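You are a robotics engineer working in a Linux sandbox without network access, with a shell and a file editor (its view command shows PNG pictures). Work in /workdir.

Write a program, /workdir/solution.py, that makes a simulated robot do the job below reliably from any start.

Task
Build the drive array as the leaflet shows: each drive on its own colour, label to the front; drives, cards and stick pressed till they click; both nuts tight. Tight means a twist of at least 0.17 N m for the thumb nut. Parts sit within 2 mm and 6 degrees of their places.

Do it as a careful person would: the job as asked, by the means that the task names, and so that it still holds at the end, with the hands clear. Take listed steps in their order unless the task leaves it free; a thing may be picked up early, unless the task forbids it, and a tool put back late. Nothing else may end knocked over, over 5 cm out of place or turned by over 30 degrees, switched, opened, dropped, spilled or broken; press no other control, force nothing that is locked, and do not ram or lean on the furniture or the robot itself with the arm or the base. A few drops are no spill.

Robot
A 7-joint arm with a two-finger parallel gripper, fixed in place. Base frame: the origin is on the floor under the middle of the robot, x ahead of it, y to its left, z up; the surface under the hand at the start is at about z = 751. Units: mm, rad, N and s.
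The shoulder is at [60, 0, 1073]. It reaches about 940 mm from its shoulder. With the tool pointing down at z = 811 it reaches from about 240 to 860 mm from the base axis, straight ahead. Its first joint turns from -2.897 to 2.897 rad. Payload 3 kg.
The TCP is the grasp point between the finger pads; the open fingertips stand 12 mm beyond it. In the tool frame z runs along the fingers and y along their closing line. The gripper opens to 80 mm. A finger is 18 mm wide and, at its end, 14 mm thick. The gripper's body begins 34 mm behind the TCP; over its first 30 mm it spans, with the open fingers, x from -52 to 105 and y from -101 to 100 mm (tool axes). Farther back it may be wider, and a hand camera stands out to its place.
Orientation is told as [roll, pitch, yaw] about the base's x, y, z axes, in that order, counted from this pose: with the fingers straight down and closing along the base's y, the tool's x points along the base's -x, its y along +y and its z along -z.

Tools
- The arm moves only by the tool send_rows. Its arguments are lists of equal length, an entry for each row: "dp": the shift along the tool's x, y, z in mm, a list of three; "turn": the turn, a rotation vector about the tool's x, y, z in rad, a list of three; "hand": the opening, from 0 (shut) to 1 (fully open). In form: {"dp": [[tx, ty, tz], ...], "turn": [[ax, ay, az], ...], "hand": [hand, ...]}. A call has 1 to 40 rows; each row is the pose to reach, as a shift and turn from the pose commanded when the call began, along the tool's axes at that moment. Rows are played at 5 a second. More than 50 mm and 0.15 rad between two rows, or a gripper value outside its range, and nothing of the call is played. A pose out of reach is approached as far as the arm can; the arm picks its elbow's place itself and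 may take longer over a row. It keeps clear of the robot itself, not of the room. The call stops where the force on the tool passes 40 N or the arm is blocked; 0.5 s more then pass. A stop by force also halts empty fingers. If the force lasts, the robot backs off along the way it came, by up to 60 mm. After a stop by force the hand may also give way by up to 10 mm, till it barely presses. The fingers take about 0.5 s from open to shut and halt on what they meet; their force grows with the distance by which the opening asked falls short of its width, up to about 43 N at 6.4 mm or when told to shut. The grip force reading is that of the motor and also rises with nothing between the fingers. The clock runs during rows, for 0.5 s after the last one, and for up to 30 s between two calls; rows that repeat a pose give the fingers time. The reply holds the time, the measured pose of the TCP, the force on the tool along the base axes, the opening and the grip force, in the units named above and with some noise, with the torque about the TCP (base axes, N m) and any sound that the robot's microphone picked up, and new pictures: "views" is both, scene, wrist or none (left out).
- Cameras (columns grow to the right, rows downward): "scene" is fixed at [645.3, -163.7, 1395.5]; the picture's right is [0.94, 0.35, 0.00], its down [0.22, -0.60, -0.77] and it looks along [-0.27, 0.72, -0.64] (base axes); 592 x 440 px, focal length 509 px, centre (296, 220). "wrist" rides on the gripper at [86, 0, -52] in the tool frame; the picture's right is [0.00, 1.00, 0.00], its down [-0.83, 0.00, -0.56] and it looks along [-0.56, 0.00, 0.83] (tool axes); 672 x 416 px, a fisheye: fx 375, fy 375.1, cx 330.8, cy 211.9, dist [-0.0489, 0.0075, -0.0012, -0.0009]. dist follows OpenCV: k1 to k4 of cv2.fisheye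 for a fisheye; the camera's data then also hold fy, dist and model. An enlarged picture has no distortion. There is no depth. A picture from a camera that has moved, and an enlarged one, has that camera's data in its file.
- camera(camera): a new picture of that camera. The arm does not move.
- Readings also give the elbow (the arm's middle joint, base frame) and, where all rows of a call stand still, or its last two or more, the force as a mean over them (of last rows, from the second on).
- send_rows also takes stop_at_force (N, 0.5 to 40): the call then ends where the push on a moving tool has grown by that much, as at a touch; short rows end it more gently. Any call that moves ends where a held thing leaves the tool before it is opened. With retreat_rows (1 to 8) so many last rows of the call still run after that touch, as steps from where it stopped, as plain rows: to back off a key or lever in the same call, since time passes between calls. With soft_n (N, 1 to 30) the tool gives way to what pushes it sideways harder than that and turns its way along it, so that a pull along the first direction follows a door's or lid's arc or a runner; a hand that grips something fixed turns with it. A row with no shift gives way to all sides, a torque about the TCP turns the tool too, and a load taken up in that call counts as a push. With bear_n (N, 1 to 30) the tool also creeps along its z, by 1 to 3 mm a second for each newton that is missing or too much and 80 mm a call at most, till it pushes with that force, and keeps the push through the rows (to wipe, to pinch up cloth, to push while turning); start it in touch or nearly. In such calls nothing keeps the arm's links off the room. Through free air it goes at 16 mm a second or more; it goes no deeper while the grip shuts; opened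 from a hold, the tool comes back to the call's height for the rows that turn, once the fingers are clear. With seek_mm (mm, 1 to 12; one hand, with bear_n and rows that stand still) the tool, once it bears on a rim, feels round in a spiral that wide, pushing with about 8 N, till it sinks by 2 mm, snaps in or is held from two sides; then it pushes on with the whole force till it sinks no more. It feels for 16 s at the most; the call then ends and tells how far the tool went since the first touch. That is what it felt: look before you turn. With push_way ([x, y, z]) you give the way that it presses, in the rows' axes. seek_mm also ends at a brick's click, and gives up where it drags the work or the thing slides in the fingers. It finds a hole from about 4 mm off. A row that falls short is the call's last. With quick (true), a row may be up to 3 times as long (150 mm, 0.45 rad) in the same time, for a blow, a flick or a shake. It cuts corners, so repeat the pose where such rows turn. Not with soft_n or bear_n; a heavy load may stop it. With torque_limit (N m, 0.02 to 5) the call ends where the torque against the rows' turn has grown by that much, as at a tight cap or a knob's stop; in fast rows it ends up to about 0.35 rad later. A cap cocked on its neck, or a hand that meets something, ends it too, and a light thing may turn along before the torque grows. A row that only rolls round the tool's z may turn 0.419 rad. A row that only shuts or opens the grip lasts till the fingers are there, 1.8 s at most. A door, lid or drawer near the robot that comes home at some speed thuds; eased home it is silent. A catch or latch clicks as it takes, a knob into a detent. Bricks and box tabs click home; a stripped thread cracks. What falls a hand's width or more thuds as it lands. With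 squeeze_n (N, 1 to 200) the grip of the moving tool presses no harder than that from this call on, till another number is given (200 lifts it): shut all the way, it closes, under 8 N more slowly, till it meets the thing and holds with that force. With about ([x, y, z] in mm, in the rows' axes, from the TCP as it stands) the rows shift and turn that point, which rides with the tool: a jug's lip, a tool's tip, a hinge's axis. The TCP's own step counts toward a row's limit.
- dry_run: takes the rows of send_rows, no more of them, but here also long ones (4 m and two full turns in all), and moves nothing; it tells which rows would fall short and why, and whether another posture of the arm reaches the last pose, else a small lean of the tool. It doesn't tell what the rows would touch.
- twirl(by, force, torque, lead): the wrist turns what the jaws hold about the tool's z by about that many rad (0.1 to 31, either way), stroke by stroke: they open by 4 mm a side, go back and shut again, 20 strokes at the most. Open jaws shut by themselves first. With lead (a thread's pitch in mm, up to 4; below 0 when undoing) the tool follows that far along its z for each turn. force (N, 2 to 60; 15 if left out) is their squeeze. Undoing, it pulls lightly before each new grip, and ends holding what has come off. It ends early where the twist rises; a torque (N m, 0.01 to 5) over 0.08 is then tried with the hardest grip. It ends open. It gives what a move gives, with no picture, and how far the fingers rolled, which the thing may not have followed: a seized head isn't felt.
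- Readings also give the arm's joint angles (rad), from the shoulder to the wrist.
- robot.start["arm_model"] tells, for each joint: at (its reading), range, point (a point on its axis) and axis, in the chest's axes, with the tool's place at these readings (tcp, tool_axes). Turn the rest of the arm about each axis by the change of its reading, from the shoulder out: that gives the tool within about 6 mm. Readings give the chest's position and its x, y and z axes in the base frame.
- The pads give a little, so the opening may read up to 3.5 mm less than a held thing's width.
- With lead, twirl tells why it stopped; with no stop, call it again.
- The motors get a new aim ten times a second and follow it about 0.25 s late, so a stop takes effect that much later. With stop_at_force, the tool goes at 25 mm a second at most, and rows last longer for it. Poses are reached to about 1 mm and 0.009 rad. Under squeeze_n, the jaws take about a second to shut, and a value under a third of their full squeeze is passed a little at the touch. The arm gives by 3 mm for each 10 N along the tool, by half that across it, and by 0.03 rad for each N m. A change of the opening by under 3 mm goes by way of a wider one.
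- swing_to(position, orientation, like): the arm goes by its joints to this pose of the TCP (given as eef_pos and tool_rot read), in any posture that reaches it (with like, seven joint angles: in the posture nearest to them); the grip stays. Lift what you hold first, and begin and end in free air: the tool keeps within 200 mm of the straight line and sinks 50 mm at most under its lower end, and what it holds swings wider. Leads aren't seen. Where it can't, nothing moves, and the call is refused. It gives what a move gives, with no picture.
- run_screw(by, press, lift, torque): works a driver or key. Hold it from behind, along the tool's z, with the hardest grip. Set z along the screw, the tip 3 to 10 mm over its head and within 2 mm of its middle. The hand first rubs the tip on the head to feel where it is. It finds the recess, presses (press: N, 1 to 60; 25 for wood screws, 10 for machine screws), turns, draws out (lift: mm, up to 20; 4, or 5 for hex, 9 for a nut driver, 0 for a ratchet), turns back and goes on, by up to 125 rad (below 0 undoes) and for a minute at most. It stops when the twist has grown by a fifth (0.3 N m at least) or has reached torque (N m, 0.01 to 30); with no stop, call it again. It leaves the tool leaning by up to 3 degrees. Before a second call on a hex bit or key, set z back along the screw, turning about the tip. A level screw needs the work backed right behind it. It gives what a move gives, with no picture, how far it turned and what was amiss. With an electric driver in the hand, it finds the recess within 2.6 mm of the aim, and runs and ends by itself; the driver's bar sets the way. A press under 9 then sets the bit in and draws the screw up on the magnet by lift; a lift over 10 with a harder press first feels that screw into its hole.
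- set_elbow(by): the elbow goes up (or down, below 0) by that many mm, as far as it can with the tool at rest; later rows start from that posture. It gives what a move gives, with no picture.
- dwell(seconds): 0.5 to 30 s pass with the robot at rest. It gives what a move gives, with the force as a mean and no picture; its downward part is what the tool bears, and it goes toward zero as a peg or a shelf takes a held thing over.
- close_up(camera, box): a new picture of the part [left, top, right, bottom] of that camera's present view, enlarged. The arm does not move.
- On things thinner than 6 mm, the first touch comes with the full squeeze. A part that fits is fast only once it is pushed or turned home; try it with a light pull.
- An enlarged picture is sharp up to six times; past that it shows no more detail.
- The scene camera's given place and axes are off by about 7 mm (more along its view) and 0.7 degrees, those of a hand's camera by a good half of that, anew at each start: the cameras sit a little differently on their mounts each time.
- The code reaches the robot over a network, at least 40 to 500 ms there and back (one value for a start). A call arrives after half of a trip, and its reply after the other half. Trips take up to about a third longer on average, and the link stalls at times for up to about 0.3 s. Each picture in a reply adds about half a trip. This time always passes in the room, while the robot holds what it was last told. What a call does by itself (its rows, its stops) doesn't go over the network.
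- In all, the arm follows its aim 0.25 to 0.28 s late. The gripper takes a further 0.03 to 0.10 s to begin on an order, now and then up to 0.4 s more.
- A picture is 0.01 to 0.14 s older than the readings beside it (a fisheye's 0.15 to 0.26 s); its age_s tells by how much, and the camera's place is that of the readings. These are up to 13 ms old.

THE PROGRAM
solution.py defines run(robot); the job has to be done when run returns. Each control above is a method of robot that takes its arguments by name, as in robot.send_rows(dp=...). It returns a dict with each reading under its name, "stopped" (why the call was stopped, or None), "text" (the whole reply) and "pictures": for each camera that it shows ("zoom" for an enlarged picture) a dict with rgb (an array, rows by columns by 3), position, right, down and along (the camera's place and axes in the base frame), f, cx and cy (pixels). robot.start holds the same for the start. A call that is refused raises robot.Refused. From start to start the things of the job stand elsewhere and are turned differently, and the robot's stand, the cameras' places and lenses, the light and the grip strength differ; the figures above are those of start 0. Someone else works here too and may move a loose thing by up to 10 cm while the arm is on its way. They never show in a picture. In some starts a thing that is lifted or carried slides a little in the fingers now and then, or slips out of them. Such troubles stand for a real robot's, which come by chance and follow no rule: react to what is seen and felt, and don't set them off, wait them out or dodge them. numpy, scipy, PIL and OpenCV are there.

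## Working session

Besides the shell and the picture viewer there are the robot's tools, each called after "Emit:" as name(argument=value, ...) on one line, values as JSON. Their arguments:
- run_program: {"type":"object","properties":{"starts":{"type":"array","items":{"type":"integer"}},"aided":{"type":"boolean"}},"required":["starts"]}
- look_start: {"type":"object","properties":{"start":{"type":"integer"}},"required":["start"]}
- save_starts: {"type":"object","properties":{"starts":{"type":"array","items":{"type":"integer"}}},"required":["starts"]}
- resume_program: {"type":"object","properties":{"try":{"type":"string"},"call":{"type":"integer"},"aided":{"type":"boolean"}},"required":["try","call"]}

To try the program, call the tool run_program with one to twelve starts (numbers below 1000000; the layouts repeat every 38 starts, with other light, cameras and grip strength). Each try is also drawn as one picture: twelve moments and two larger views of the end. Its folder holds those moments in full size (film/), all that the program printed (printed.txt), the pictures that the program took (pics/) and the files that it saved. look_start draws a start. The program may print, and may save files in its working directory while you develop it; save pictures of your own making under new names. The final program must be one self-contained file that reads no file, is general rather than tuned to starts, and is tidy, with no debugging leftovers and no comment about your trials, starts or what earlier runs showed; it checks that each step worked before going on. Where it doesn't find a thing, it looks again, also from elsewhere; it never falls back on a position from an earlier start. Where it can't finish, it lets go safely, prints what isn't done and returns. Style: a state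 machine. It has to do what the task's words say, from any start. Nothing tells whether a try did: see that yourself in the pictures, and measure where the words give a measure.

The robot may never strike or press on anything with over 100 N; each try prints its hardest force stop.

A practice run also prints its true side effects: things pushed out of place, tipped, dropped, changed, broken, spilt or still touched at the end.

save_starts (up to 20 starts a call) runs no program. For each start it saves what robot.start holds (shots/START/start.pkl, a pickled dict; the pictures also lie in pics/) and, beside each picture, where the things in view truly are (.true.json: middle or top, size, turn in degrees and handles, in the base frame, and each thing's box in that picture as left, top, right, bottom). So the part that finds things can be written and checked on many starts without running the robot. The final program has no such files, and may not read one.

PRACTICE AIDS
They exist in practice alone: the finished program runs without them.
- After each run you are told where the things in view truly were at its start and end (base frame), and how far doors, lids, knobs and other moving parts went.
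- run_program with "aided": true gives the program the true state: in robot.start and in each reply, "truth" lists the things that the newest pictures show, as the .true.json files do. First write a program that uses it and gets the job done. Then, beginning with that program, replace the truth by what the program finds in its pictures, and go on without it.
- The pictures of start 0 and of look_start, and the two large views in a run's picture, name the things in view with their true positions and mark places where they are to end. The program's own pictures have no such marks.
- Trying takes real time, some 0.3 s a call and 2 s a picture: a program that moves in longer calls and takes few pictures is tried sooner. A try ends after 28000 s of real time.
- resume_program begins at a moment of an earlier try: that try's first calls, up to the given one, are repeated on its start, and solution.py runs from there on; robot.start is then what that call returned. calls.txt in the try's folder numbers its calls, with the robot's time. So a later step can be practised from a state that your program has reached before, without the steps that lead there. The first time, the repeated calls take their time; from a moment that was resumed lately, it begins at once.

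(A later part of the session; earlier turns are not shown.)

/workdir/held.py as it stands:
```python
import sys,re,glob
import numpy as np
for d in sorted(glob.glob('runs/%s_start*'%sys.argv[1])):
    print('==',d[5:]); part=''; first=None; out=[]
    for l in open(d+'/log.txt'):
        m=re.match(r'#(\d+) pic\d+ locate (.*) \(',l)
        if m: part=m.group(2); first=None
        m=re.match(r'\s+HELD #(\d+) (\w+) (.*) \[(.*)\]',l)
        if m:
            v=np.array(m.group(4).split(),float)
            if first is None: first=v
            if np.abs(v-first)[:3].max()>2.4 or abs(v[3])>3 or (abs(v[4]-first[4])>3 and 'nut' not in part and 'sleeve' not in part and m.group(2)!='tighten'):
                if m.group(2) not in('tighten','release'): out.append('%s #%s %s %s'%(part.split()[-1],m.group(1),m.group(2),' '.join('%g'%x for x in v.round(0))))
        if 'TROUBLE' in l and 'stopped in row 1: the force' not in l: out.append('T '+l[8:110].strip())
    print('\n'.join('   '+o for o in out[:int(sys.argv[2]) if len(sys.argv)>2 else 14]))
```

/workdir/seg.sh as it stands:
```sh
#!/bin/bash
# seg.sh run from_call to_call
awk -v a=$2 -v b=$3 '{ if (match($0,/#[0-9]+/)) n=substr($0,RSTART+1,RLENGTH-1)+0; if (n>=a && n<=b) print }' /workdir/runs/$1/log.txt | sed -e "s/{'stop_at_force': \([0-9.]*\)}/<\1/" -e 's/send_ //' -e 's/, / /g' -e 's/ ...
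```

```bash
cd /workdir && ./seg.sh 027_start35 361 800 | grep -v "fit " | grep -v "^ #[0-9]* [38] F" | grep -v "<5 F" | cut -c1-190 | head -130; python3 held.py 027
```

```text
#362 check (580s)
#366 choose (583s)
#366 locate first sleeve (583s)
 plan 0.3 w15 lean14 pad [0. 0. 49.] [29. 23.] True []
#373 pick (591s)
 HELD #381k long sleeve [-0.3 0.5 0.3 1. -48.]
 load 0.38
#382 carry (596s)
#385 align (602s)
 #386 2 F [0.01 0.14 -0.11] o 14.5 rel [0. -0.5 96.1] r[0.1 -0.1 0.1] 
#389 insert (606s)
 #393 13 <16 F [0.1 -0.5 -0.9] o 14.5 rel [-0.1 -0.2 66.1] r[0.1 -0.1 0.1] 
 #395 7 <16 F [-0.2 0.1 -0.4] o 14.6 rel [-0.1 -1.3 61.1] r[0.1 -0.1 0.1] STOP
 #396 40 <16 F [-0.1 -0.1 -1.0] o 14.6 rel [-0.1 -0.4 21.6] r[0.1 -0.1 0.1] 
 #397 29 <16 F [-0.9 -1.1 2.5] o 14.6 rel [0.3 -0.9 -0.5] r[-0. -0.1 0.1] STOP
#397 release (622s)
#399 check (624s)
#403 choose (627s)
#403 locate second sleeve (627s)
 plan 1.0 w15 lean28 pad [0. 0. 52.5] [29. 23.] True []
#410 pick (634s)
 HELD #418k long sleeve [0.6 -0.4 -0.6 0. 45.5]
 load 0.23
#419 carry (639s)
#422 align (644s)
 #423 2 F [0.34 0.08 -0.06] o 14.4 rel [1. -0.8 95.7] r[-0.4 0. -0.2] 
#426 insert (647s)
 #430 12 <16 F [0.3 0.3 -0.7] o 14.3 rel [-0.4 -0.5 65.5] r[-0.4 0. -0.1] 
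 #432 7 <16 F [0.7 -0.5 0.1] o 14.4 rel [-0.7 -0.5 61.4] r[-0.4 0. -0.1] STOP
 #433 40 <16 F [0.1 -0.3 0.0] o 14.3 rel [0.2 -0.8 22.5] r[-0.5 -0.3 -0.2] 
 #434 29 <16 F [-0.5 -0.9 0.6] o 14.3 rel [-0.5 -0.2 0.3] r[-0.5 -0.2 -0.1] STOP
#434 release (660s)
#436 check (662s)
#440 choose (666s)
#440 locate green drive (666s)
 plan 0.9 w10 lean0 pad [0. 0. 105.5] [15.1 17.6] True [0.06 0.32]
#447 pick (677s)
 HELD #455k green array drive [-0.4 0.2 -0.7 0. 0.3]
 load 0.87
#456 carry (681s)
#459 align (688s)
 #460 2 F [-0.44 -0.24 -1.32] o 9.2 rel [-1.1 -0.6 76.1] r[-0.2 0. -0.2] 
#463 insert (691s)
 #467 11 <16 F [-0.3 0.5 -1.8] o 9.2 rel [0.2 0.2 46.6] r[-0.2 0. -0.2] 
 #469 7 <16 F [0.2 1.6 -1.1] o 9.2 rel [-0.6 -0.3 26.4] r[-0.2 0. -0.2] 
 #471 7 <16 F [-0.8 -0.4 -0.4] o 9.2 rel [0. 0.6 7.5] r[-0.2 0. -0.2] 
 #472 15 <16 F [0.4 -0.3 1.1] o 9.2 rel [0.2 -0.2 0.2] r[-0.1 0. -0.2] heard: snap | STOP
#472 release (700s)
#474 check (702s)
#478 choose (705s)
#478 locate blue drive (705s)
 plan 0.0 w70 lean0 pad [0. 0. 102.] [80. 77.8] True [-0.04 -0.17]
#485 pick (715s)
 HELD #493k blue array drive [-0.1 0.1 0. 0. 0.3]
 load 0.78
#494 carry (720s)
#497 align (728s)
 #498 2 F [-0.19 -0.17 -1.01] o 69.5 rel [-1.3 -0.3 76.9] r[-0.1 -0.1 0.1] 
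#501 insert (732s)
 #505 11 <16 F [0.4 0.2 -1.4] o 69.5 rel [0.1 -0.4 45.6] r[-0.1 -0.1 0.] 
 #507 7 <16 F [0.1 -1.0 -1.0] o 69.5 rel [0.3 -0.3 24.6] r[-0.1 -0.1 0.] 
 #509 6 <16 F [0.3 0.2 -0.8] o 69.5 rel [0.1 -0.3 8.1] r[-0.1 -0.1 0.] 
 HELD #510 insert green array drive [-0.2 -24.4 -0. 0. -0.5]
 HELD #510 insert blue array drive [-0.6 -0.3 0. 0. -0.5]
 #510 16 <16 F [-0.3 -1.0 1.2] o 69.5 rel [-0.1 -0.2 -0.1] r[-0.1 0.2 0.] heard: snap | STOP
#510 release (742s)
#512 check (744s)
#516 choose (747s)
#516 locate yellow drive (747s)
 plan 1.2 w70 lean0 pad [0. -6.5 102.] [80. 77.8] True [0.65 0.19]
#523 pick (756s)
 HELD #531k yellow array drive [0.5 -0.4 -0.6 0. 0.3]
 load 1.06
#532 carry (760s)
#535 align (769s)
 #536 2 F [-0.03 -0.42 -0.84] o 69.5 rel [-0.8 1.2 76.9] r[-0.2 0.1 -0.1] 
#539 insert (772s)
 #543 12 <16 F [0.9 -0.1 -1.1] o 69.5 rel [0.1 -0.1 45.4] r[-0.1 0.1 -0.2] 
 #545 7 <16 F [0.0 0.6 -1.4] o 69.5 rel [0.6 0.2 25.6] r[-0.2 0.1 -0.2] 
 HELD #547 insert green array drive [-0.7 22.9 -7.9 0. -0.3]
 #547 6 <16 F [-0.2 -0.5 -1.0] o 69.5 rel [0.4 0.4 8.] r[-0.2 0.1 -0.2] 
 HELD #548 insert yellow array drive [-0. -0.3 -0.4 0. -0.3]
 HELD #548 insert green array drive [-0.5 23.8 -0.4 0. -0.3]
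 #548 16 <16 F [0.3 0.3 0.8] o 69.5 rel [0.3 -0.4 0.4] r[-0.1 -0. -0.2] heard: snap | STOP
#548 release (779s)
 HELD #549 release yellow array drive [-0. -0.3 -0.4 0. -0.3]
 HELD #549 release green array drive [-0.5 23.8 -0.4 0. -0.3]
#550 check (781s)
#554 choose (783s)
#554 locate red drive (783s)
 plan 0.0 w70 lean0 pad [0. 0. 102.] [80. 77.8] True [0.25 0.09]
#561 pick (792s)
 HELD #569k red array drive [-0. -0.4 -0.1 0. 0.]
 load 0.81
#570 carry (796s)
#573 align (805s)
 #574 2 F [0.0 0.05 -1.02] o 69.7 rel [-0.5 -0.9 76.4] r[-0.1 0.1 0.2] 
#577 insert (809s)
 #581 11 <16 F [0.1 -0.6 -0.4] o 69.7 rel [0.3 0.1 46.4] r[-0.1 0.1 0.1] 
 #583 7 <16 F [-0.2 0.1 -1.2] o 69.7 rel [0.6 0.3 26.8] r[-0.1 0.1 0.1] 
 HELD #585 insert yellow array drive [-0.2 23.1 -8.4 0. -0.7]
 #585 7 <16 F [0.2 0.2 -1.4] o 69.7 rel [0.4 0.1 8.4] r[-0.1 0.2 0.1] 
 HELD #586 insert red array drive [0. 0.3 -0.5 0. -0.7]
 HELD #586 insert yellow array drive [0.4 23.7 -0.5 0. -0.7]
 #586 16 <16 F [-1.3 -2.7 1.0] o 69.7 rel [-0.1 -0.3 0.4] r[0.1 0.1 0.1] heard: snap | STOP
#586 release (821s)
 HELD #587 release red array drive [-0.7 -0.6 -0.6 0. -0.7]
 HELD #587 release yellow array drive [-0.3 22.7 -0.6 0. -0.7]
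#588 check (823s)
#592 choose (826s)
#592 locate top plate (826s)
 plan 0.6 w14 lean0 pad [0. -16.7 15.] [28. 22.] True []
#599 pick (837s)
 HELD #607k top plate [-0.1 -0.9 0.2 0. 0.5]
 load 1.26
#608 carry (846s)
#611 align (857s)
 #612 2 F [-0.06 0.2 -1.69] o 14.0 rel [-1.2 0.1 38.9] r[-0.1 -0. 0.1] 
#615 insert (861s)
 #619 12 <16 F [0.5 0.0 -1.2] o 14.0 rel [-0.1 -0. 8.4] r[-0.1 -0. -0.] 
 #620 16 <16 F [-1.9 -1.5 11.6] o 14.0 rel [0.2 -0.6 -0.] r[0.3 -0.1 -0.] 
#620 release (870s)
#622 check (873s)
#626 choose (876s)
#626 locate first thumb nut (876s)
 plan 2.2 w24 lean14 pad [0. 0. 15.5] [38. 38.] False []
#633 pick (887s)
 HELD #641k thumb nut [0.1 0.2 0.5 0. 74.6]
 load 0.41
#642 carry (895s)
== 027_start16
   T fan ('it did not come free (stopped in row 5: the held thing left the tool; the commanded pose is now
   T fan ('not found', 'survey')
   comb #275 carry 2 0 1 7 1
   comb #287 insert 2 3 6 7 -0
   comb #288 insert 2 3 7 9 -0
   T first comb ('it does not go in', 'end')
   comb #289 skip 2 2 5 7 -0
   comb #290 skip 2 3 5 0 0
   comb #291 skip 3 3 6 7 -0
   comb #314 carry 2 -1 -1 11 1
   drive #456 insert -1 -0 8 0 0
   T blue drive ('it does not go in', 'end')
   drive #499 skip 0 1 -14 0 -0
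   drive #535 insert 0 24 1 0 0
== 027_start19
   card #132 carry -4 0 0 5 -0
   comb #316 carry 2 1 -0 22 1
   comb #328 insert 3 -2 7 8 1
   comb #329 insert 4 -4 10 11 2
   T second comb ('it does not go in', 'end')
   comb #330 skip 3 -3 7 8 1
   comb #331 skip 3 -3 8 13 1
   comb #332 skip 3 -3 7 9 1
   T second sleeve ('it does not go in', 'end')
   drive #479 insert 0 -23 -8 0 -0
   drive #480 insert 0 -24 -1 0 -0
   drive #518 insert -0 24 -0 0 -1
   drive #556 insert -0 25 -0 0 -1
   T top plate ('it does not go in', 'end')
== 027_start21
   T memory card ('the hand has no room for it', 'end')
   fan #205 carry -0 0 1 18 0
   T first comb ('the hand has no room for it', 'end')
   comb #242 carry 3 0 -0 9 0
   T second comb ('it does not go in', 'end')
   comb #267 skip 3 1 1 8 0
   sleeve #331 carry -0 -0 1 19 -75
   sleeve #347 insert 0 -2 -0 1 -68
   drive #425 insert -1 -23 -0 0 -0
   drive #426 insert -1 -21 0 0 -0
   drive #464 insert -0 24 -0 0 -0
   drive #502 insert -1 24 -0 0 -0
   T top plate ('it does not go in', 'end')
   plate #538 skip -1 1 -4 0 0
== 027_start24
   card #131 carry -4 -1 0 11 0
   card #143 insert -6 1 2 4 1
   T dust filter ('the arm was stopped on its way (the held thing left the tool; the commanded pose is now
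   drive #474 insert 1 -23 -8 0 0
   drive #475 insert -0 -23 -0 0 0
   drive #513 insert 0 24 -0 0 0
   drive #551 insert -0 24 0 0 0
   T top plate ('it does not go in', 'end')
   nut #606 pick -4 1 -19 14 77
   nut #607 pick -1 0 -21 0 76
   T first thumb nut ('it is not in the fingers', 'search')
== 027_start28
   T orange stick ('it does not go in', 'end')
   comb #269 carry 2 1 -0 4 -1
   comb #281 insert 3 -1 2 4 -1
   T first comb ('it does not go in', 'end')
   comb #287 skip 2 2 -1 7 -1
   drive #513 insert -0 -24 1 0 1
   drive #550 insert -1 23 -8 0 1
   drive #551 insert -1 24 0 0 1
   drive #588 insert 0 24 -7 0 -0
   drive #589 insert 0 24 0 0 -0
   T top plate ('it does not go in', 'end')
   plate #625 skip 0 -0 -5 1 -0
== 027_start34
   card #153 pick -4 3 -13 6 0
   card #156 carry -3 4 -15 8 0
   card #165 insert -4 -2 -10 3 0
   card #171 insert -1 -2 -9 6 1
   T red controller card ('it does not go in', 'end')
   card #176 skip -2 -1 -10 4 -0
   card #210 skip -3 1 -9 2 -0
   T red controller card ("the arm was stopped on its way (stopped in row 2: the force on the tool changed
   card #233 skip -4 1 -8 0 1
   card #234 skip -4 1 -8 2 0
   T dust filter ('the chassis is not where it was', 'search')
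   T dust filter ('not found', 'survey')
   T orange stick ('the chassis is not where it was', 'search')
   T orange stick ('not found', 'survey')
== 027_start35
   drive #510 insert -0 -24 -0 0 -0
   drive #547 insert -1 23 -8 0 -0
   drive #548 insert -0 24 -0 0 -0
   drive #585 insert -0 23 -8 0 -1
   drive #586 insert 0 24 -0 0 -1
== 027_start5
   comb #292 carry 2 0 -0 4 -0
   drive #535 insert 0 -24 -0 0 -0
   drive #573 insert 0 24 -0 0 -0
   drive #611 insert 0 24 -1 0 -0
   T top plate ('it does not go in', 'end')
```

```bash
cd /workdir && for s in 5 24; do echo == $s; n=$(grep -n "locate top plate" runs/027_start$s/log.txt | head -1 | sed 's/.*#\([0-9]*\) .*/\1/'); Q=1 ./seg.sh 027_start$s $((n+15)) $((n+32)) | cut -c1-190; done; echo; Q=1 ./seg.sh 027_start16 280 289 | cut -c1-190; Q=1 ./seg.sh 027_start28 275 283 | cut -c1-190
```

```text
== 5
 HELD #632k top plate [0.1 -0. 0.2 0. -0.1]
 #633 8 F [-0.03 0.04 -1.18] Q [0.02 -0.01 -0.02] o 13.9 
 load 1.34
#633 carry (928s)
#636 align (935s)
 #637 2 F [0.07 -0.18 -1.17] Q [0.0 0.03 -0.01] o 13.9 rel [-0.1 -1. 39.6] r[-0. 0.1 0.] 
 fit 102 plate 2 q0.91 [115] d [0.2 -0.3 -0.2] r[0.1 -0.1 -0.]
 fit 103 chassis 1 q1.00 [20] d [0.1 0.3 0.] r[-0. -0. 0.2]
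#640 insert (940s)
 #641 2 <5 F [0.5 -0.5 -1.4] Q [-0.01 0.01 -0.02] o 13.9 rel [0.3 -0.1 30.9] r[-0. 0.1 -0.1] 
 #642 2 <5 F [0.0 -0.4 -1.3] Q [0.01 0.02 -0.01] o 13.9 rel [0.1 -0.2 25.6] r[-0. 0.1 -0.1] 
 #643 2 <5 F [-0.2 -0.4 -1.4] Q [0.01 0.0 0.01] o 13.9 rel [-0.1 -0. 19.6] r[-0. 0.1 -0.1] 
 #644 11 <16 F [-0.3 0.3 -1.2] Q [-0.02 0.02 -0.05] o 13.9 rel [-0.3 -0. 8.7] r[-0. 0.1 -0.1] 
 HELD #645 insert top plate [0. -0.5 -0. 2. 0.5]
 #645 16 <16 F [-1.0 -0.2 1.0] Q [-0.01 -0.06 0.03] o 13.9 rel [-0. -0.1 2.8] r[0.1 -0.4 -0.1] STOP
TROUBLE top plate ('it does not go in' 'end')
#645 skip (948s)
 #646 3 <8 F [-1.0 -0.5 -1.2] Q [0.0 0.02 -0.02] o 13.9 rel [-0.4 -0.1 43.9] r[0.1 -0.2 -0.1] 
 #647 swing 0 F [0.4 -0.4 -0.6] Q [0.04 0.0 -0.01] o 13.9 rel [-160.7 264.6 43.8] r[0. 0. 62.4] 
 #648 10 <5 F [0.2 0.7 -0.8] Q [0.01 0.0 0.0] o 13.9 rel [-159.8 264.2 -101.3] r[-0.1 -0. 62.4] 
 HELD #649 skip top plate [0. -0.1 0.4 0. -0.]
 #649 7 <5 F [-0.3 -0.4 -1.6] Q [0.02 0.01 -0.02] o 13.9 rel [-160.2 264. -131.] r[-0. -0. 62.4] STOP
== 24
 HELD #572k top plate [-0.5 0.1 -6.1 0. -0.1]
 #572 5 <5 F [-0.1 0.0 -1.3] Q [-0.01 0.01 0.0] o 13.5 stops so far: 1 the hardest at 42 N
 #573 8 F [0.01 0.01 -1.48] Q [0.0 0.01 -0.03] o 13.5 stops so far: 1 the hardest at 42 N
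 load 1.39
#573 carry (930s)
 #574 11 <8 F [-1.1 1.5 -1.4] Q [0.01 0.0 -0.01] o 13.5 stops so far: 1 the hardest at 42 N
 #575 swing 0 F [0.5 -0.6 -0.7] Q [0.0 -0.03 0.0] o 13.5 stops so far: 1 the hardest at 42 N
 #576 1 <5 F [0.3 -1.0 -0.8] Q [-0.03 0.01 0.02] o 13.5 stops so far: 1 the hardest at 42 N
#576 align (938s)
 #577 2 F [-0.28 0.01 -1.08] Q [0.01 0.0 -0.01] o 13.5 rel [0.7 -0.1 39.3] r[0.2 -0. 0.3] stops so far: 1 the hardest at 42 N
 fit 93 plate 2 q0.58 [110] d [0.1 1.3 -4.] r[-2.2 0. 0.]
 fit 94 chassis 1 q0.91 [24] d [0.5 0.7 0.] r[-0. 0. 0.2]
#580 insert (942s)
 #581 2 <5 F [-0.1 0.1 -1.1] Q [0.01 -0.01 -0.03] o 13.5 rel [-0.8 -0.1 31.5] r[0.2 -0. 0.] stops so far: 1 the hardest at 42 N
 #582 2 <5 F [-0.2 0.0 -1.6] Q [0.02 -0.02 0.0] o 13.5 rel [-0.2 1. 24.] r[0.2 -0. 0.] stops so far: 1 the hardest at 42 N
 #583 1 <5 F [1.8 -1.8 -1.8] Q [-0.05 0.01 -0.08] o 13.5 rel [0.7 -0.3 21.5] r[0.1 0.1 -0.1] stops so far: 1 the hardest at 42 N | STOP
 #584 13 <16 F [1.8 -3.7 0.4] Q [-0.04 -0.05 -0.07] o 13.5 rel [0.5 -0. 10.2] r[0. 0.1 -0.4] stops so far: 1 the hardest at 42 N
 #585 18 <16 F [-0.1 -2.3 0.8] Q [-0.04 -0.03 0.0] o 13.5 rel [0.6 -0.1 9.7] r[-0.1 -0.1 -0.3] stops so far: 1 the hardest at 42 N | STOP
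TROUBLE top plate ('it does not go in' 'end')
#585 skip (953s)
 #586 3 <8 F [-0.1 0.8 -1.2] Q [0.02 -0.01 -0.01] o 13.5 rel [-0.4 0.6 44.4] r[-0.1 -0.1 -0.3] stops so far: 1 the hardest at 42 N
 #587 swing 0 F [-0.2 0.2 -1.2] Q [0.0 -0.01 0.02] o 13.5 rel [-79. 254.2 44.1] r[-0.1 0. 90.7] stops so far: 1 the hardest at 42 N
 #588 10 <5 F [0.8 -0.2 -1.3] Q [-0.02 0.01 0.0] o 13.5 rel [-78.6 253.3 -100.5] r[0.1 0. 91.4] stops so far: 1 the hardest at 42 N
 #589 7 <5 F [-0.8 -0.4 1.4] Q [0.05 -0.03 0.03] o 13.5 rel [-79. 254.1 -125.6] r[0.1 0. 91.4] stops so far: 1 the hardest at 42 N | STOP

#281 insert (519s)
 #282 2 <5 F [0.0 0.6 -1.1] Q [0.03 -0.01 0.0] o 19.6 rel [-0.1 -1.3 147.7] r[0. 0. 0.2] 
 #283 2 <5 F [0.5 -0.1 -1.3] Q [0.02 0.02 0.02] o 19.6 rel [0.1 0.6 142.5] r[0. 0. 0.1] 
 #284 2 <5 F [0.5 0.3 -1.4] Q [-0.02 0.02 -0.01] o 19.6 rel [-1.2 -0.6 137.2] r[-0. 0.1 0.2] 
 #285 12 <16 F [-0.4 0.5 -0.9] Q [0.07 0.03 -0.03] o 19.6 rel [-0.5 0.5 126.1] r[-0. -0. 0.2] 
 #286 3 F [-0.35 0.18 -1.12] Q [0.05 0.02 0.0] o 19.6 rel [-0.6 0.4 126.4] r[-0. -0. 0.1] 
 HELD #287 insert guide comb [2.1 3. 6. 7. -0.1]
 #287 7 <16 F [-0.7 1.9 -0.5] Q [0.1 0.07 0.0] o 19.6 rel [-0.9 -5.8 116.] r[-0.5 0.1 0.2] STOP
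 HELD #288 insert guide comb [2.4 3. 6.6 9. -0.1]
 #288 40 <16 F [-0.9 1.1 1.6] Q [0.11 0.09 -0.02] o 19.6 rel [-0.7 -7.2 115.3] r[-0.6 0.1 0.2] STOP
TROUBLE first comb ('it does not go in' 'end')
#288 skip (528s)
 HELD #289 skip guide comb [2.1 2.4 5. 7. -0.]
 #289 4 <8 F [0.7 0.3 -1.3] Q [0.05 0.0 0.0] o 19.6 rel [-0.9 -5.1 160.9] r[-0.3 0.1 0.2] 
#275 insert (530s)
 #276 2 <5 F [0.9 -0.5 -1.1] Q [-0.06 -0.01 -0.04] o 19.2 rel [0.3 -0.2 147.8] r[0.2 -0.1 0.2] 
 #277 2 <5 F [0.1 1.0 0.2] Q [-0.01 -0.05 0.0] o 19.2 rel [0.3 -0.4 142.2] r[0.2 -0.1 0.2] 
 #278 2 <5 F [0.7 -0.2 -2.4] Q [-0.02 -0.01 0.03] o 19.2 rel [-0.3 0.4 136.6] r[0.2 -0.1 0.2] 
 #279 11 <16 F [0.5 0.3 -2.2] Q [-0.04 -0.02 0.05] o 19.2 rel [-0.7 0.2 126.5] r[0.2 -0.1 0.2] 
 #280 3 F [-0.16 0.12 -0.82] Q [-0.04 -0.03 0.01] o 19.2 rel [-0.7 0.2 126.6] r[0.2 -0.1 0.2] 
 HELD #281 insert guide comb [2.8 -1.4 2. 4. -0.6]
 #281 7 <16 F [2.2 -1.1 -1.3] Q [-0.1 -0.15 0.0] o 19.2 rel [-1.2 2.7 118.2] r[0.1 0.1 0.1] STOP
 HELD #282 insert guide comb [1.8 -0.6 1.2 1. -0.6]
 #282 40 <16 F [0.6 0.0 1.0] Q [-0.02 -0.08 -0.03] o 19.2 rel [-0.3 0.5 80.] r[0.1 -0.1 0.2] 
 #283 40 <16 F [0.0 -0.3 -0.9] Q [0.0 -0.01 -0.01] o 19.2 rel [-0.4 -0.2 39.9] r[-0. -0.1 0.2] 
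```

```bash
cd /workdir && ./seg.sh 027_start5 40 650 | grep -E "locate|<16|<30|HELD|TRUTH|TROUBLE" | grep -vE "rel \[[^]]* ([2-9][0-9]|1[0-9][0-9])\.[0-9]?\]" | cut -c1-150 | tail -75; ls runs/027_start5 | head -20 | tr '\n' ' '
```

```text
#46 locate purple battery (191s)
 HELD #61k purple cache battery [0.1 -0.7 -0.2 0. 0.]
 #73 12 <16 F [0.3 -0.1 -0.2] o 17.6 rel [-0.8 0.1 0.1] r[-0.2 0.1 0.1] 
#79 locate memory card (244s)
 #107 12 <16 F [-0.7 -1.2 8.5] o 2.6 rel [-0.2 0.3 0.1] r[0.2 -0.2 0.2] heard: snap
#113 locate red controller card (281s)
 HELD #128k red controller card [-4.4 -0.1 -0.6 0. 0.1]
 #140 12 <16 F [-0.8 -0.8 9.1] o 1.2 rel [0.7 -0.4 3.8] r[-0.5 0.2 0.1] 
 #141 11 <16 F [-2.3 -0.1 2.1] o 1.2 rel [0.7 -0.2 0.3] r[-0.3 0.4 -0.] heard: snap | STOP
#147 locate dust filter (326s)
 HELD #162k white dust filter [-0. -0.4 0. 0. -0.1]
 #174 10 <16 F [0.7 -0.2 -0.4] o 59.1 rel [0.3 -0.4 3.2] r[-0. -0.2 -0.] 
 #175 11 <16 F [-4.4 -2.5 14.1] o 59.1 rel [1.3 -0.3 -0.6] r[-0. -0.2 -0.] 
#181 locate orange stick (370s)
 #208 12 <16 F [-1.2 1.2 5.6] o 7.4 rel [-0.5 -0. 4.7] r[0.1 -0.2 0.2] 
 #209 12 <16 F [-6.6 0.1 17.3] o 7.4 rel [-0.3 0.1 -0.6] r[0.1 -0.1 0.2] heard: snap
#215 locate fan (425s)
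 HELD #230k black fan [-0.5 -0.3 0.2 0. -0.4]
 #242 11 <16 F [-0.2 -1.6 -0.5] o 59.3 rel [0.3 -0.4 1.6] r[0.1 0.1 0.] 
 #243 9 <16 F [-0.4 -1.0 0.2] o 59.3 rel [0.1 -0.3 -0.4] r[0.1 -0.1 0.] STOP
#249 locate first comb (476s)
 HELD #264k guide comb [2.4 0.5 -0.5 0. 0.4]
#273 locate first comb (513s)
 HELD #289k guide comb [2.1 0.1 0.4 0. -0.2]
 HELD #292 carry guide comb [2.2 0.2 -0.1 4. -0.2]
 HELD #293 carry guide comb [2.4 0.2 -0.1 0. -0.6]
 #314 6 <16 F [0.8 1.2 -0.2] o 19.7 rel [0. 0.4 7.] r[0. 0.1 0.2] 
 #315 15 <16 F [-3.7 0.8 11.9] o 19.7 rel [-0.6 0.6 -0.3] r[0. 0.1 0.2] 
#321 locate second comb (563s)
 HELD #336k guide comb [2.2 0.1 -0.1 1. -0.]
#345 locate second comb (593s)
 HELD #361k guide comb [2.4 0.4 0.5 0. 0.1]
 #385 6 <16 F [-0.2 0.1 -1.2] o 19.6 rel [0. -0.2 7.] r[-0.2 0.1 -0.3] 
 #386 15 <16 F [-0.8 -0.2 2.1] o 19.6 rel [0.3 -0.2 -0.8] r[0.1 -0.1 -0.] STOP
#392 locate first sleeve (640s)
 HELD #407k long sleeve [0. -0.8 0.1 1. -7.5]
 #423 28 <16 F [0.2 -0.2 0.0] o 14.5 rel [0.4 0.3 -0.3] r[0. -0.2 0.3] STOP
#429 locate second sleeve (678s)
 HELD #444k long sleeve [-0.7 -1.1 -0.1 1. -9.2]
 #462 7 <16 F [2.9 -1.8 2.8] o 14.3 rel [0.3 0.4 7.8] r[-0.2 0.1 0.6] 
 #463 15 <16 F [0.2 -0.3 1.3] o 14.3 rel [0.2 0.2 -0.3] r[-0.2 -0.1 0.7] STOP
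#469 locate green drive (717s)
 HELD #484k green array drive [0.8 -0.4 0.2 0. 0.3]
 #500 6 <16 F [-0.7 -0.5 0.0] o 9.1 rel [-0.8 -0.4 7.3] r[-0. -0.1 0.1] 
 #501 15 <16 F [0.2 -0.7 -0.4] o 9.1 rel [-0.4 -0.2 0.] r[-0. -0.1 0.1] heard: snap | STOP
#507 locate blue drive (758s)
 HELD #522k blue array drive [-0.1 1.1 -0.3 0. 0.4]
 HELD #535 insert green array drive [0.2 -23.6 -0.3 0. -0.3]
 HELD #535 insert blue array drive [0. 0.4 -0.3 0. -0.3]
 HELD #536 release green array drive [0.2 -23.6 -0.3 0. -0.3]
 HELD #536 release blue array drive [0. 0.4 -0.3 0. -0.3]
#541 locate yellow drive (794s)
 HELD #556k yellow array drive [-0.4 -0.2 -0.3 0. -0.2]
 #572 7 <16 F [0.1 0.7 -1.3] o 69.5 rel [0.5 -0.4 7.9] r[0.1 -0.1 -0.3] 
 HELD #573 insert green array drive [0.1 24.1 -0.4 0. -0.2]
 #573 15 <16 F [-0.6 -0.3 0.5] o 69.5 rel [-0. -0.7 0.2] r[0.1 0.1 -0.4] heard: snap | STOP
 HELD #574 release yellow array drive [0.3 -1. -0.3 0. -0.2]
 HELD #574 release green array drive [0. 23. -0.4 0. -0.2]
#579 locate red drive (846s)
 HELD #594k red array drive [-0.1 0.3 -0.3 0. 0.2]
 #610 6 <16 F [0.5 0.6 -0.9] o 69.4 rel [-0.4 -0.8 8.6] r[0.1 -0.1 -0.1] 
 HELD #611 insert yellow array drive [0.4 24.3 -0.6 0. -0.3]
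 #611 16 <16 F [0.3 0.7 -0.3] o 69.4 rel [-0.1 -0.7 0.4] r[0.1 -0.1 -0.1] heard: snap | STOP
 HELD #612 release red array drive [0.7 1.1 -0.5 0. -0.3]
#617 locate top plate (908s)
 HELD #632k top plate [0.1 -0. 0.2 0. -0.1]
 #644 11 <16 F [-0.3 0.3 -1.2] o 13.9 rel [-0.3 -0. 8.7] r[-0. 0.1 -0.1] 
 HELD #645 insert top plate [0. -0.5 -0. 2. 0.5]
 #645 16 <16 F [-1.0 -0.2 1.0] o 13.9 rel [-0. -0.1 2.8] r[0.1 -0.4 -0.1] STOP
TROUBLE top plate ('it does not go in' 'end')
 HELD #649 skip top plate [0. -0.1 0.4 0. -0.]
calls.txt film film.png fit000.pkl fit001.pkl fit002.pkl fit003.pkl fit004.pkl fit005.pkl fit006.pkl fit007.pkl fit008.pkl fit009.pkl fit010.pkl fit011.pkl fit012.pkl fit013.pkl fit014.pkl fit015.pkl fit016.pkl 
```

```bash
cd /workdir && ./seg.sh 027_start5 522 545 | cut -c1-170; ls runs/027_start5/film
```

```text
 HELD #522k blue array drive [-0.1 1.1 -0.3 0. 0.4]
 #523 8 F [-0.17 -0.19 -0.99] o 69.5 
 load 0.98
#523 carry (771s)
#526 align (779s)
 #527 2 F [-0.01 -0.05 -1.04] o 69.5 rel [0. -0.7 76.] r[0.1 0.2 -0.1] 
 fit 84 drive 2 q0.97 [86] d [0.2 1.6 -0.5] r[0.7 -0. 0.1]
 fit 85 chassis 1 q1.00 [70] d [-0.1 0.2 -0.] r[-0. -0. 0.]
#530 insert (782s)
 #531 2 <5 F [0.1 0.7 -1.2] o 69.5 rel [-0.4 0.6 67.7] r[0.1 0.2 -0.1] 
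 #532 2 <5 F [0.0 0.5 -0.9] o 69.5 rel [-0.3 0.5 62.7] r[0.1 0.2 -0.1] 
 #533 2 <5 F [-0.3 0.3 0.2] o 69.5 rel [-0.1 0.5 56.] r[0.1 0.2 -0.1] 
 #534 11 <16 F [0.1 -0.4 -1.2] o 69.5 rel [-0.1 0.2 53.] r[0. 0.2 -0.1] STOP
 HELD #535 insert green array drive [0.2 -23.6 -0.3 0. -0.3]
 HELD #535 insert blue array drive [0. 0.4 -0.3 0. -0.3]
 #535 3 {'bear_n': 10 'seek_mm': 4 'push_way': [-0.0 0.0 1.0]} F [-0.34 -0.97 0.65] o 69.5 rel [0.1 -0.4 0.] r[0.1 0.1 -0.1] the tool went since the first touch: [-0.4 -0
#535 release (789s)
 HELD #536 release green array drive [0.2 -23.6 -0.3 0. -0.3]
 HELD #536 release blue array drive [0. 0.4 -0.3 0. -0.3]
 #536 3 F [0.18 -0.07 -0.1] o 77.7 rel [0.1 -0.4 0.] r[0.1 0.1 -0.1] 
#537 check (792s)
 fit 86 drive 2 q0.99 [70] d [-0. -0.1 -0.1] r[-0. -0. -0.]
#541 choose (794s)
#541 locate yellow drive (794s)
 fit 87 drive 1 q0.88 [87] d [0.1 0.7 -0.] r[0.3 -0.1 -0.5]
 fit 88 drive 2 q0.92 [87 88] d [0.4 -0.8 0.1] r[-0.4 -0.2 -0.1]
 fit 89 drive 1 q0.97 [88] d [-0.3 -0.6 -0.1] r[-0.3 0.2 -0.2]
 plan 1.2 w70 lean0 pad [0. -6.5 102.] [80. 77.8] True [0.62 0.05]
00_0s.png
01_37s.png
02_105s.png
03_167s.png
04_240s.png
05_340s.png
06_481s.png
07_665s.png
08_873s.png
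09_1077s.png
10_1260s.png
11_1405s.png
```

```bash
cd /workdir && grep -n "def side_look" -A22 tmp/src_ctx5/60_sight.py; grep -n "def calibrate_hand_camera" -A34 tmp/src_ctx5/60_sight.py | tail -16; grep -n "twirl" runs/024_start9/log.txt | cut -c1-330 | tail -12; grep -n "twirl" runs/024_start9/calls.txt | cut -c1-200 | tail -4; cat t12.py
```

```text
178:    def side_look(self, part, tool):
179-        """A close picture of a part from beside the plane in which the hand will see it."""
180-        top = apply(part.pose, UP * 0.8 * part.model.height)
181-        probes, others = top + lattice((-6, 6), (-6, 6), 0), self.others(part)
182-        grasp = self.arm.chain.solve(tool).joints
183-
184-        def cost(tools, joints, sights):
185-            cost = 3 * np.abs(np.abs(sights @ tool[:3, 1]) - 0.55) + 0.15 * np.abs(joints - grasp).max(1)
186-            best = np.argsort(cost)[:25]
187-            cost += 2
188-            cost[best] -= [2 * self.eyes.lens('wrist', T).unhidden(probes, others).mean() for T in tools[best]]
189-            return cost
190-
191-        self.look_from(top, (190, 230, 270, 310), cost)
192-        return self.close_picture(part, part.pose, 15)
193-
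194-    def refit_chassis(self, pictures, about, load=()):
195-        """Corrects the chassis' place, most exactly about a point on it."""
196-        model = MODELS['chassis']
197-        found = fit(pictures, model, self.chassis, free_basis(model)[:3], [3, 3, 2], [1, 1, 0.5], about,
198-                    self.others()[1:] + list(load))
199-        if found.quality > 0.6:
200-            self.chassis = found.pose
89-
90-    def calibrate_scene_camera(self):
91-        """Learns how the scene camera sits, if the arm leaves it the view of the chassis."""
92-        corners = padded(MODELS['chassis'], self.chassis, 10)
93-        if not self.eyes.mounts['scene'].any() and self.eyes.lens('scene', self.arm.pose).unhidden(corners).all():
94-            picture = self.eyes.picture('scene', corners)
95-            found = self.seek_chassis(picture, self.chassis, 360)
96-            if found.quality > 0.4:
97-                self.eyes.mounts['scene'] = calibrate([picture], MODELS['chassis'], self.chassis, [found],
98-                                                      [6, 6, 6, 10, 10, 10] + [0.02] * 6)[0]
99-
100-    def survey(self):
101-        """Takes wide pictures all over the mat, each time from other places."""
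102-        mat, side = self.room.mat, (-1) ** self.surveys
103-        self.pictures = []
104-        for x, y in ((-300, 0), (-160, 90), (-100, -90), (50, 90), (150, -90), (290, 90), (330, -90)):
606:    #612 twirl 0 {'by': 12.57, 'force': 25, 'torque': 0.25, 'lead': 1.0} t1208 F [-0.13, 0.04, -0.11] Q [0.0, -0.01, -0.02] o 37.0 rel [-0.7  0.2  3.9] r[-0.6 -0.  -0.5] fingers rolled: 12.566 | strokes: 6
608:    #615 twirl 0 {'by': 12.57, 'force': 25, 'torque': 0.25, 'lead': 1.0} t1257 F [-0.28, 0.07, -0.02] Q [-0.01, 0.0, -0.02] o 36.0 rel [-0.8  0.1  2.5] r[-1.  -0.  -0.9] fingers rolled: 12.566 | strokes: 6
610:    #618 twirl 0 {'by': 12.57, 'force': 25, 'torque': 0.25, 'lead': 1.0} t1307 F [-0.33, -0.18, 0.23] Q [0.02, -0.03, -0.02] o 36.0 rel [-0.6 -0.5  0. ] r[-1.4  0.7 -1.6] fingers rolled: 12.566 | strokes: 6
612:    #621 twirl 0 {'by': 12.57, 'force': 25, 'torque': 0.25, 'lead': 1.0} t1320 F [0.0, -0.08, 0.13] Q [0.01, -0.02, 0.0] o 36.0 rel [-0.7 -0.4  0. ] r[ -1.6   0.4 -26.1] fingers rolled: 0.209 | strokes: 2 | stopped: the twist at the wrist rose to the torque asked for
645:    #653 twirl 0 {'by': 12.57, 'force': 25, 'torque': 0.25, 'lead': 1.0} t1396 F [-0.07, -0.1, 0.04] Q [-0.01, -0.03, 0.02] o 0.0 rel [-1.   2.2  9.3] r[   0.1    0.  -100.2] fingers rolled: 4.887 | strokes: 2 | stopped: the grip shut on nothing
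615:615 1256.9 s twirl
618:618 1306.7 s twirl
621:621 1319.8 s twirl
653:653 1396.2 s twirl
from t10 import *
import sys
ROOMS=pickle.load(open('tmp/rooms.pkl','rb')); mats={s:v[0] for s,v in ROOMS.items()}
KEY={'battery':'battery','memory':'memory','card':'controller','filter':'filter','stick':'stick','fan':'fan','comb':'comb','sleeve':'sleeve','plate':'plate','nut':'nut'}
def layout(s):
    T=truth_all(s); parts=leaflet_parts(); used=[]
    for p in parts:
        key=KEY.get(p.kind) or p.colours[1]+' array'
        c=[t for t in T if key in t['name'] and not any(t is u for u in used)]
        if not c: continue
        t=c[0]; used.append(t)
        p.pose=flat(*t['centre'][:2],752+p.lifted,np.radians(t['yaw']))@{'comb':flat(2.3,0,0,np.pi),'card':flat(4)}.get(p.kind,np.eye(4))
    t=[t for t in T if 'chassis' in t['name']][0]
    return flat(*t['centre'][:2],752,np.radians(t['yaw'])),[p for p in parts if p.pose is not None]
def obstacles(C,parts,p): return [(MODELS['chassis'],C)]+[(q.model,q.pose) for q in parts if q is not p]+[q.holder for q in parts if q.holder]
def seats_of(C,parts,p): return np.array([C@x@t for x in p.seats if not any(q.done and q.kind==p.kind and distance(q.pose,C@x)<1 for q in parts) for t in p.twins])
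def setup(s):
    C,parts=layout(s); room=Room(Chain(pickle.load(open(f'shots/{s}/start.pkl','rb'))),mats[s]); room.leaflet=ROOMS[s][1]
    for p in parts:
        if p.lifted: p.holder=p.holder_at(p.pose)
        if p.kind=='sleeve' and apply(inverse(room.mat),p.pose[:3,3])[0]>412:
            y=apply(inverse(room.mat),p.pose[:3,3])[1]; p.pose=room.mat@frame((417,y,0),rot([0,.165,0]))
    return C,parts,room
def tell(p,r,pose=None):
    h=r.grip.hold; e=r.end[2,3]-752-p.seats[0][2,3] if r.seated else 0; a=np.degrees(angle_between(pose,r.start)) if pose is not None and p.turns==1 else 0
    return '%s %.1f w%d l%d o%d z%d'%(p.kind[:4],r.cost,r.grip.width,round(np.degrees(lean_of(h))),np.linalg.norm(apply(h,PAD)[:2]),p.model.height-apply(h,PAD)[2])+(' E%d'%round(e) if e>1 else '')+(' T%d'%round(a) if a>1 else '')
def do(C,parts,room,p):
    pl=Planner(room,obstacles(C,parts,p),p); seats=seats_of(C,parts,p)
    r=pl.plan(p.pose,seats); txt=''; cost=r.cost; pose=p.pose
    if np.isfinite(r.cost) and not r.seated:
        txt='VIA '+tell(p,r,pose)+' > '; pose=r.end; r=pl.plan(r.end,seats,9)
    if not np.isfinite(r.cost):
        txt=p.kind.upper()+(' NONE-pick' if np.isinf(pl.take(p.pose).cost.min()) else '')+(' NONE-place' if np.isinf(pl.leave(seats).cost.min()) else '')+' r=%d'%np.linalg.norm(p.pose[:2,3]-[60,0]); p.pose=seats[0]
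    else: txt+=tell(p,r,pose); p.pose=min(seats,key=lambda T:distance(T,r.end)+angle_between(T,r.end))
    p.done=True
    return cost,txt
if __name__=='__main__':
  for s in map(int,sys.argv[1:]):
    C,parts,room=setup(s); out=[]; t0=time.time()
    for step in sorted({p.step for p in parts}):
        L=[p for p in parts if p.step==step]; keep=[p.pose for p in L]; res=[]
        for order in itertools.permutations(L):
            for p,T in zip(L,keep): p.pose,p.done=T,False
            r=[do(C,parts,room,p) for p in order]; res.append((sum(min(c,99) for c,_ in r),r,[p.pose for p in L]))
            if res[-1][0]<(1 if step==2 else 12): break
        _,r,poses=min(res,key=lambda v:v[0])
        for p,T in zip(L,poses): p.pose=T
        out+=[t for c,t in r if c>3.6 or len(sys.argv)<4]
    print(s,'%.0fs'%(time.time()-t0),' | '.join(out),flush=True)
```

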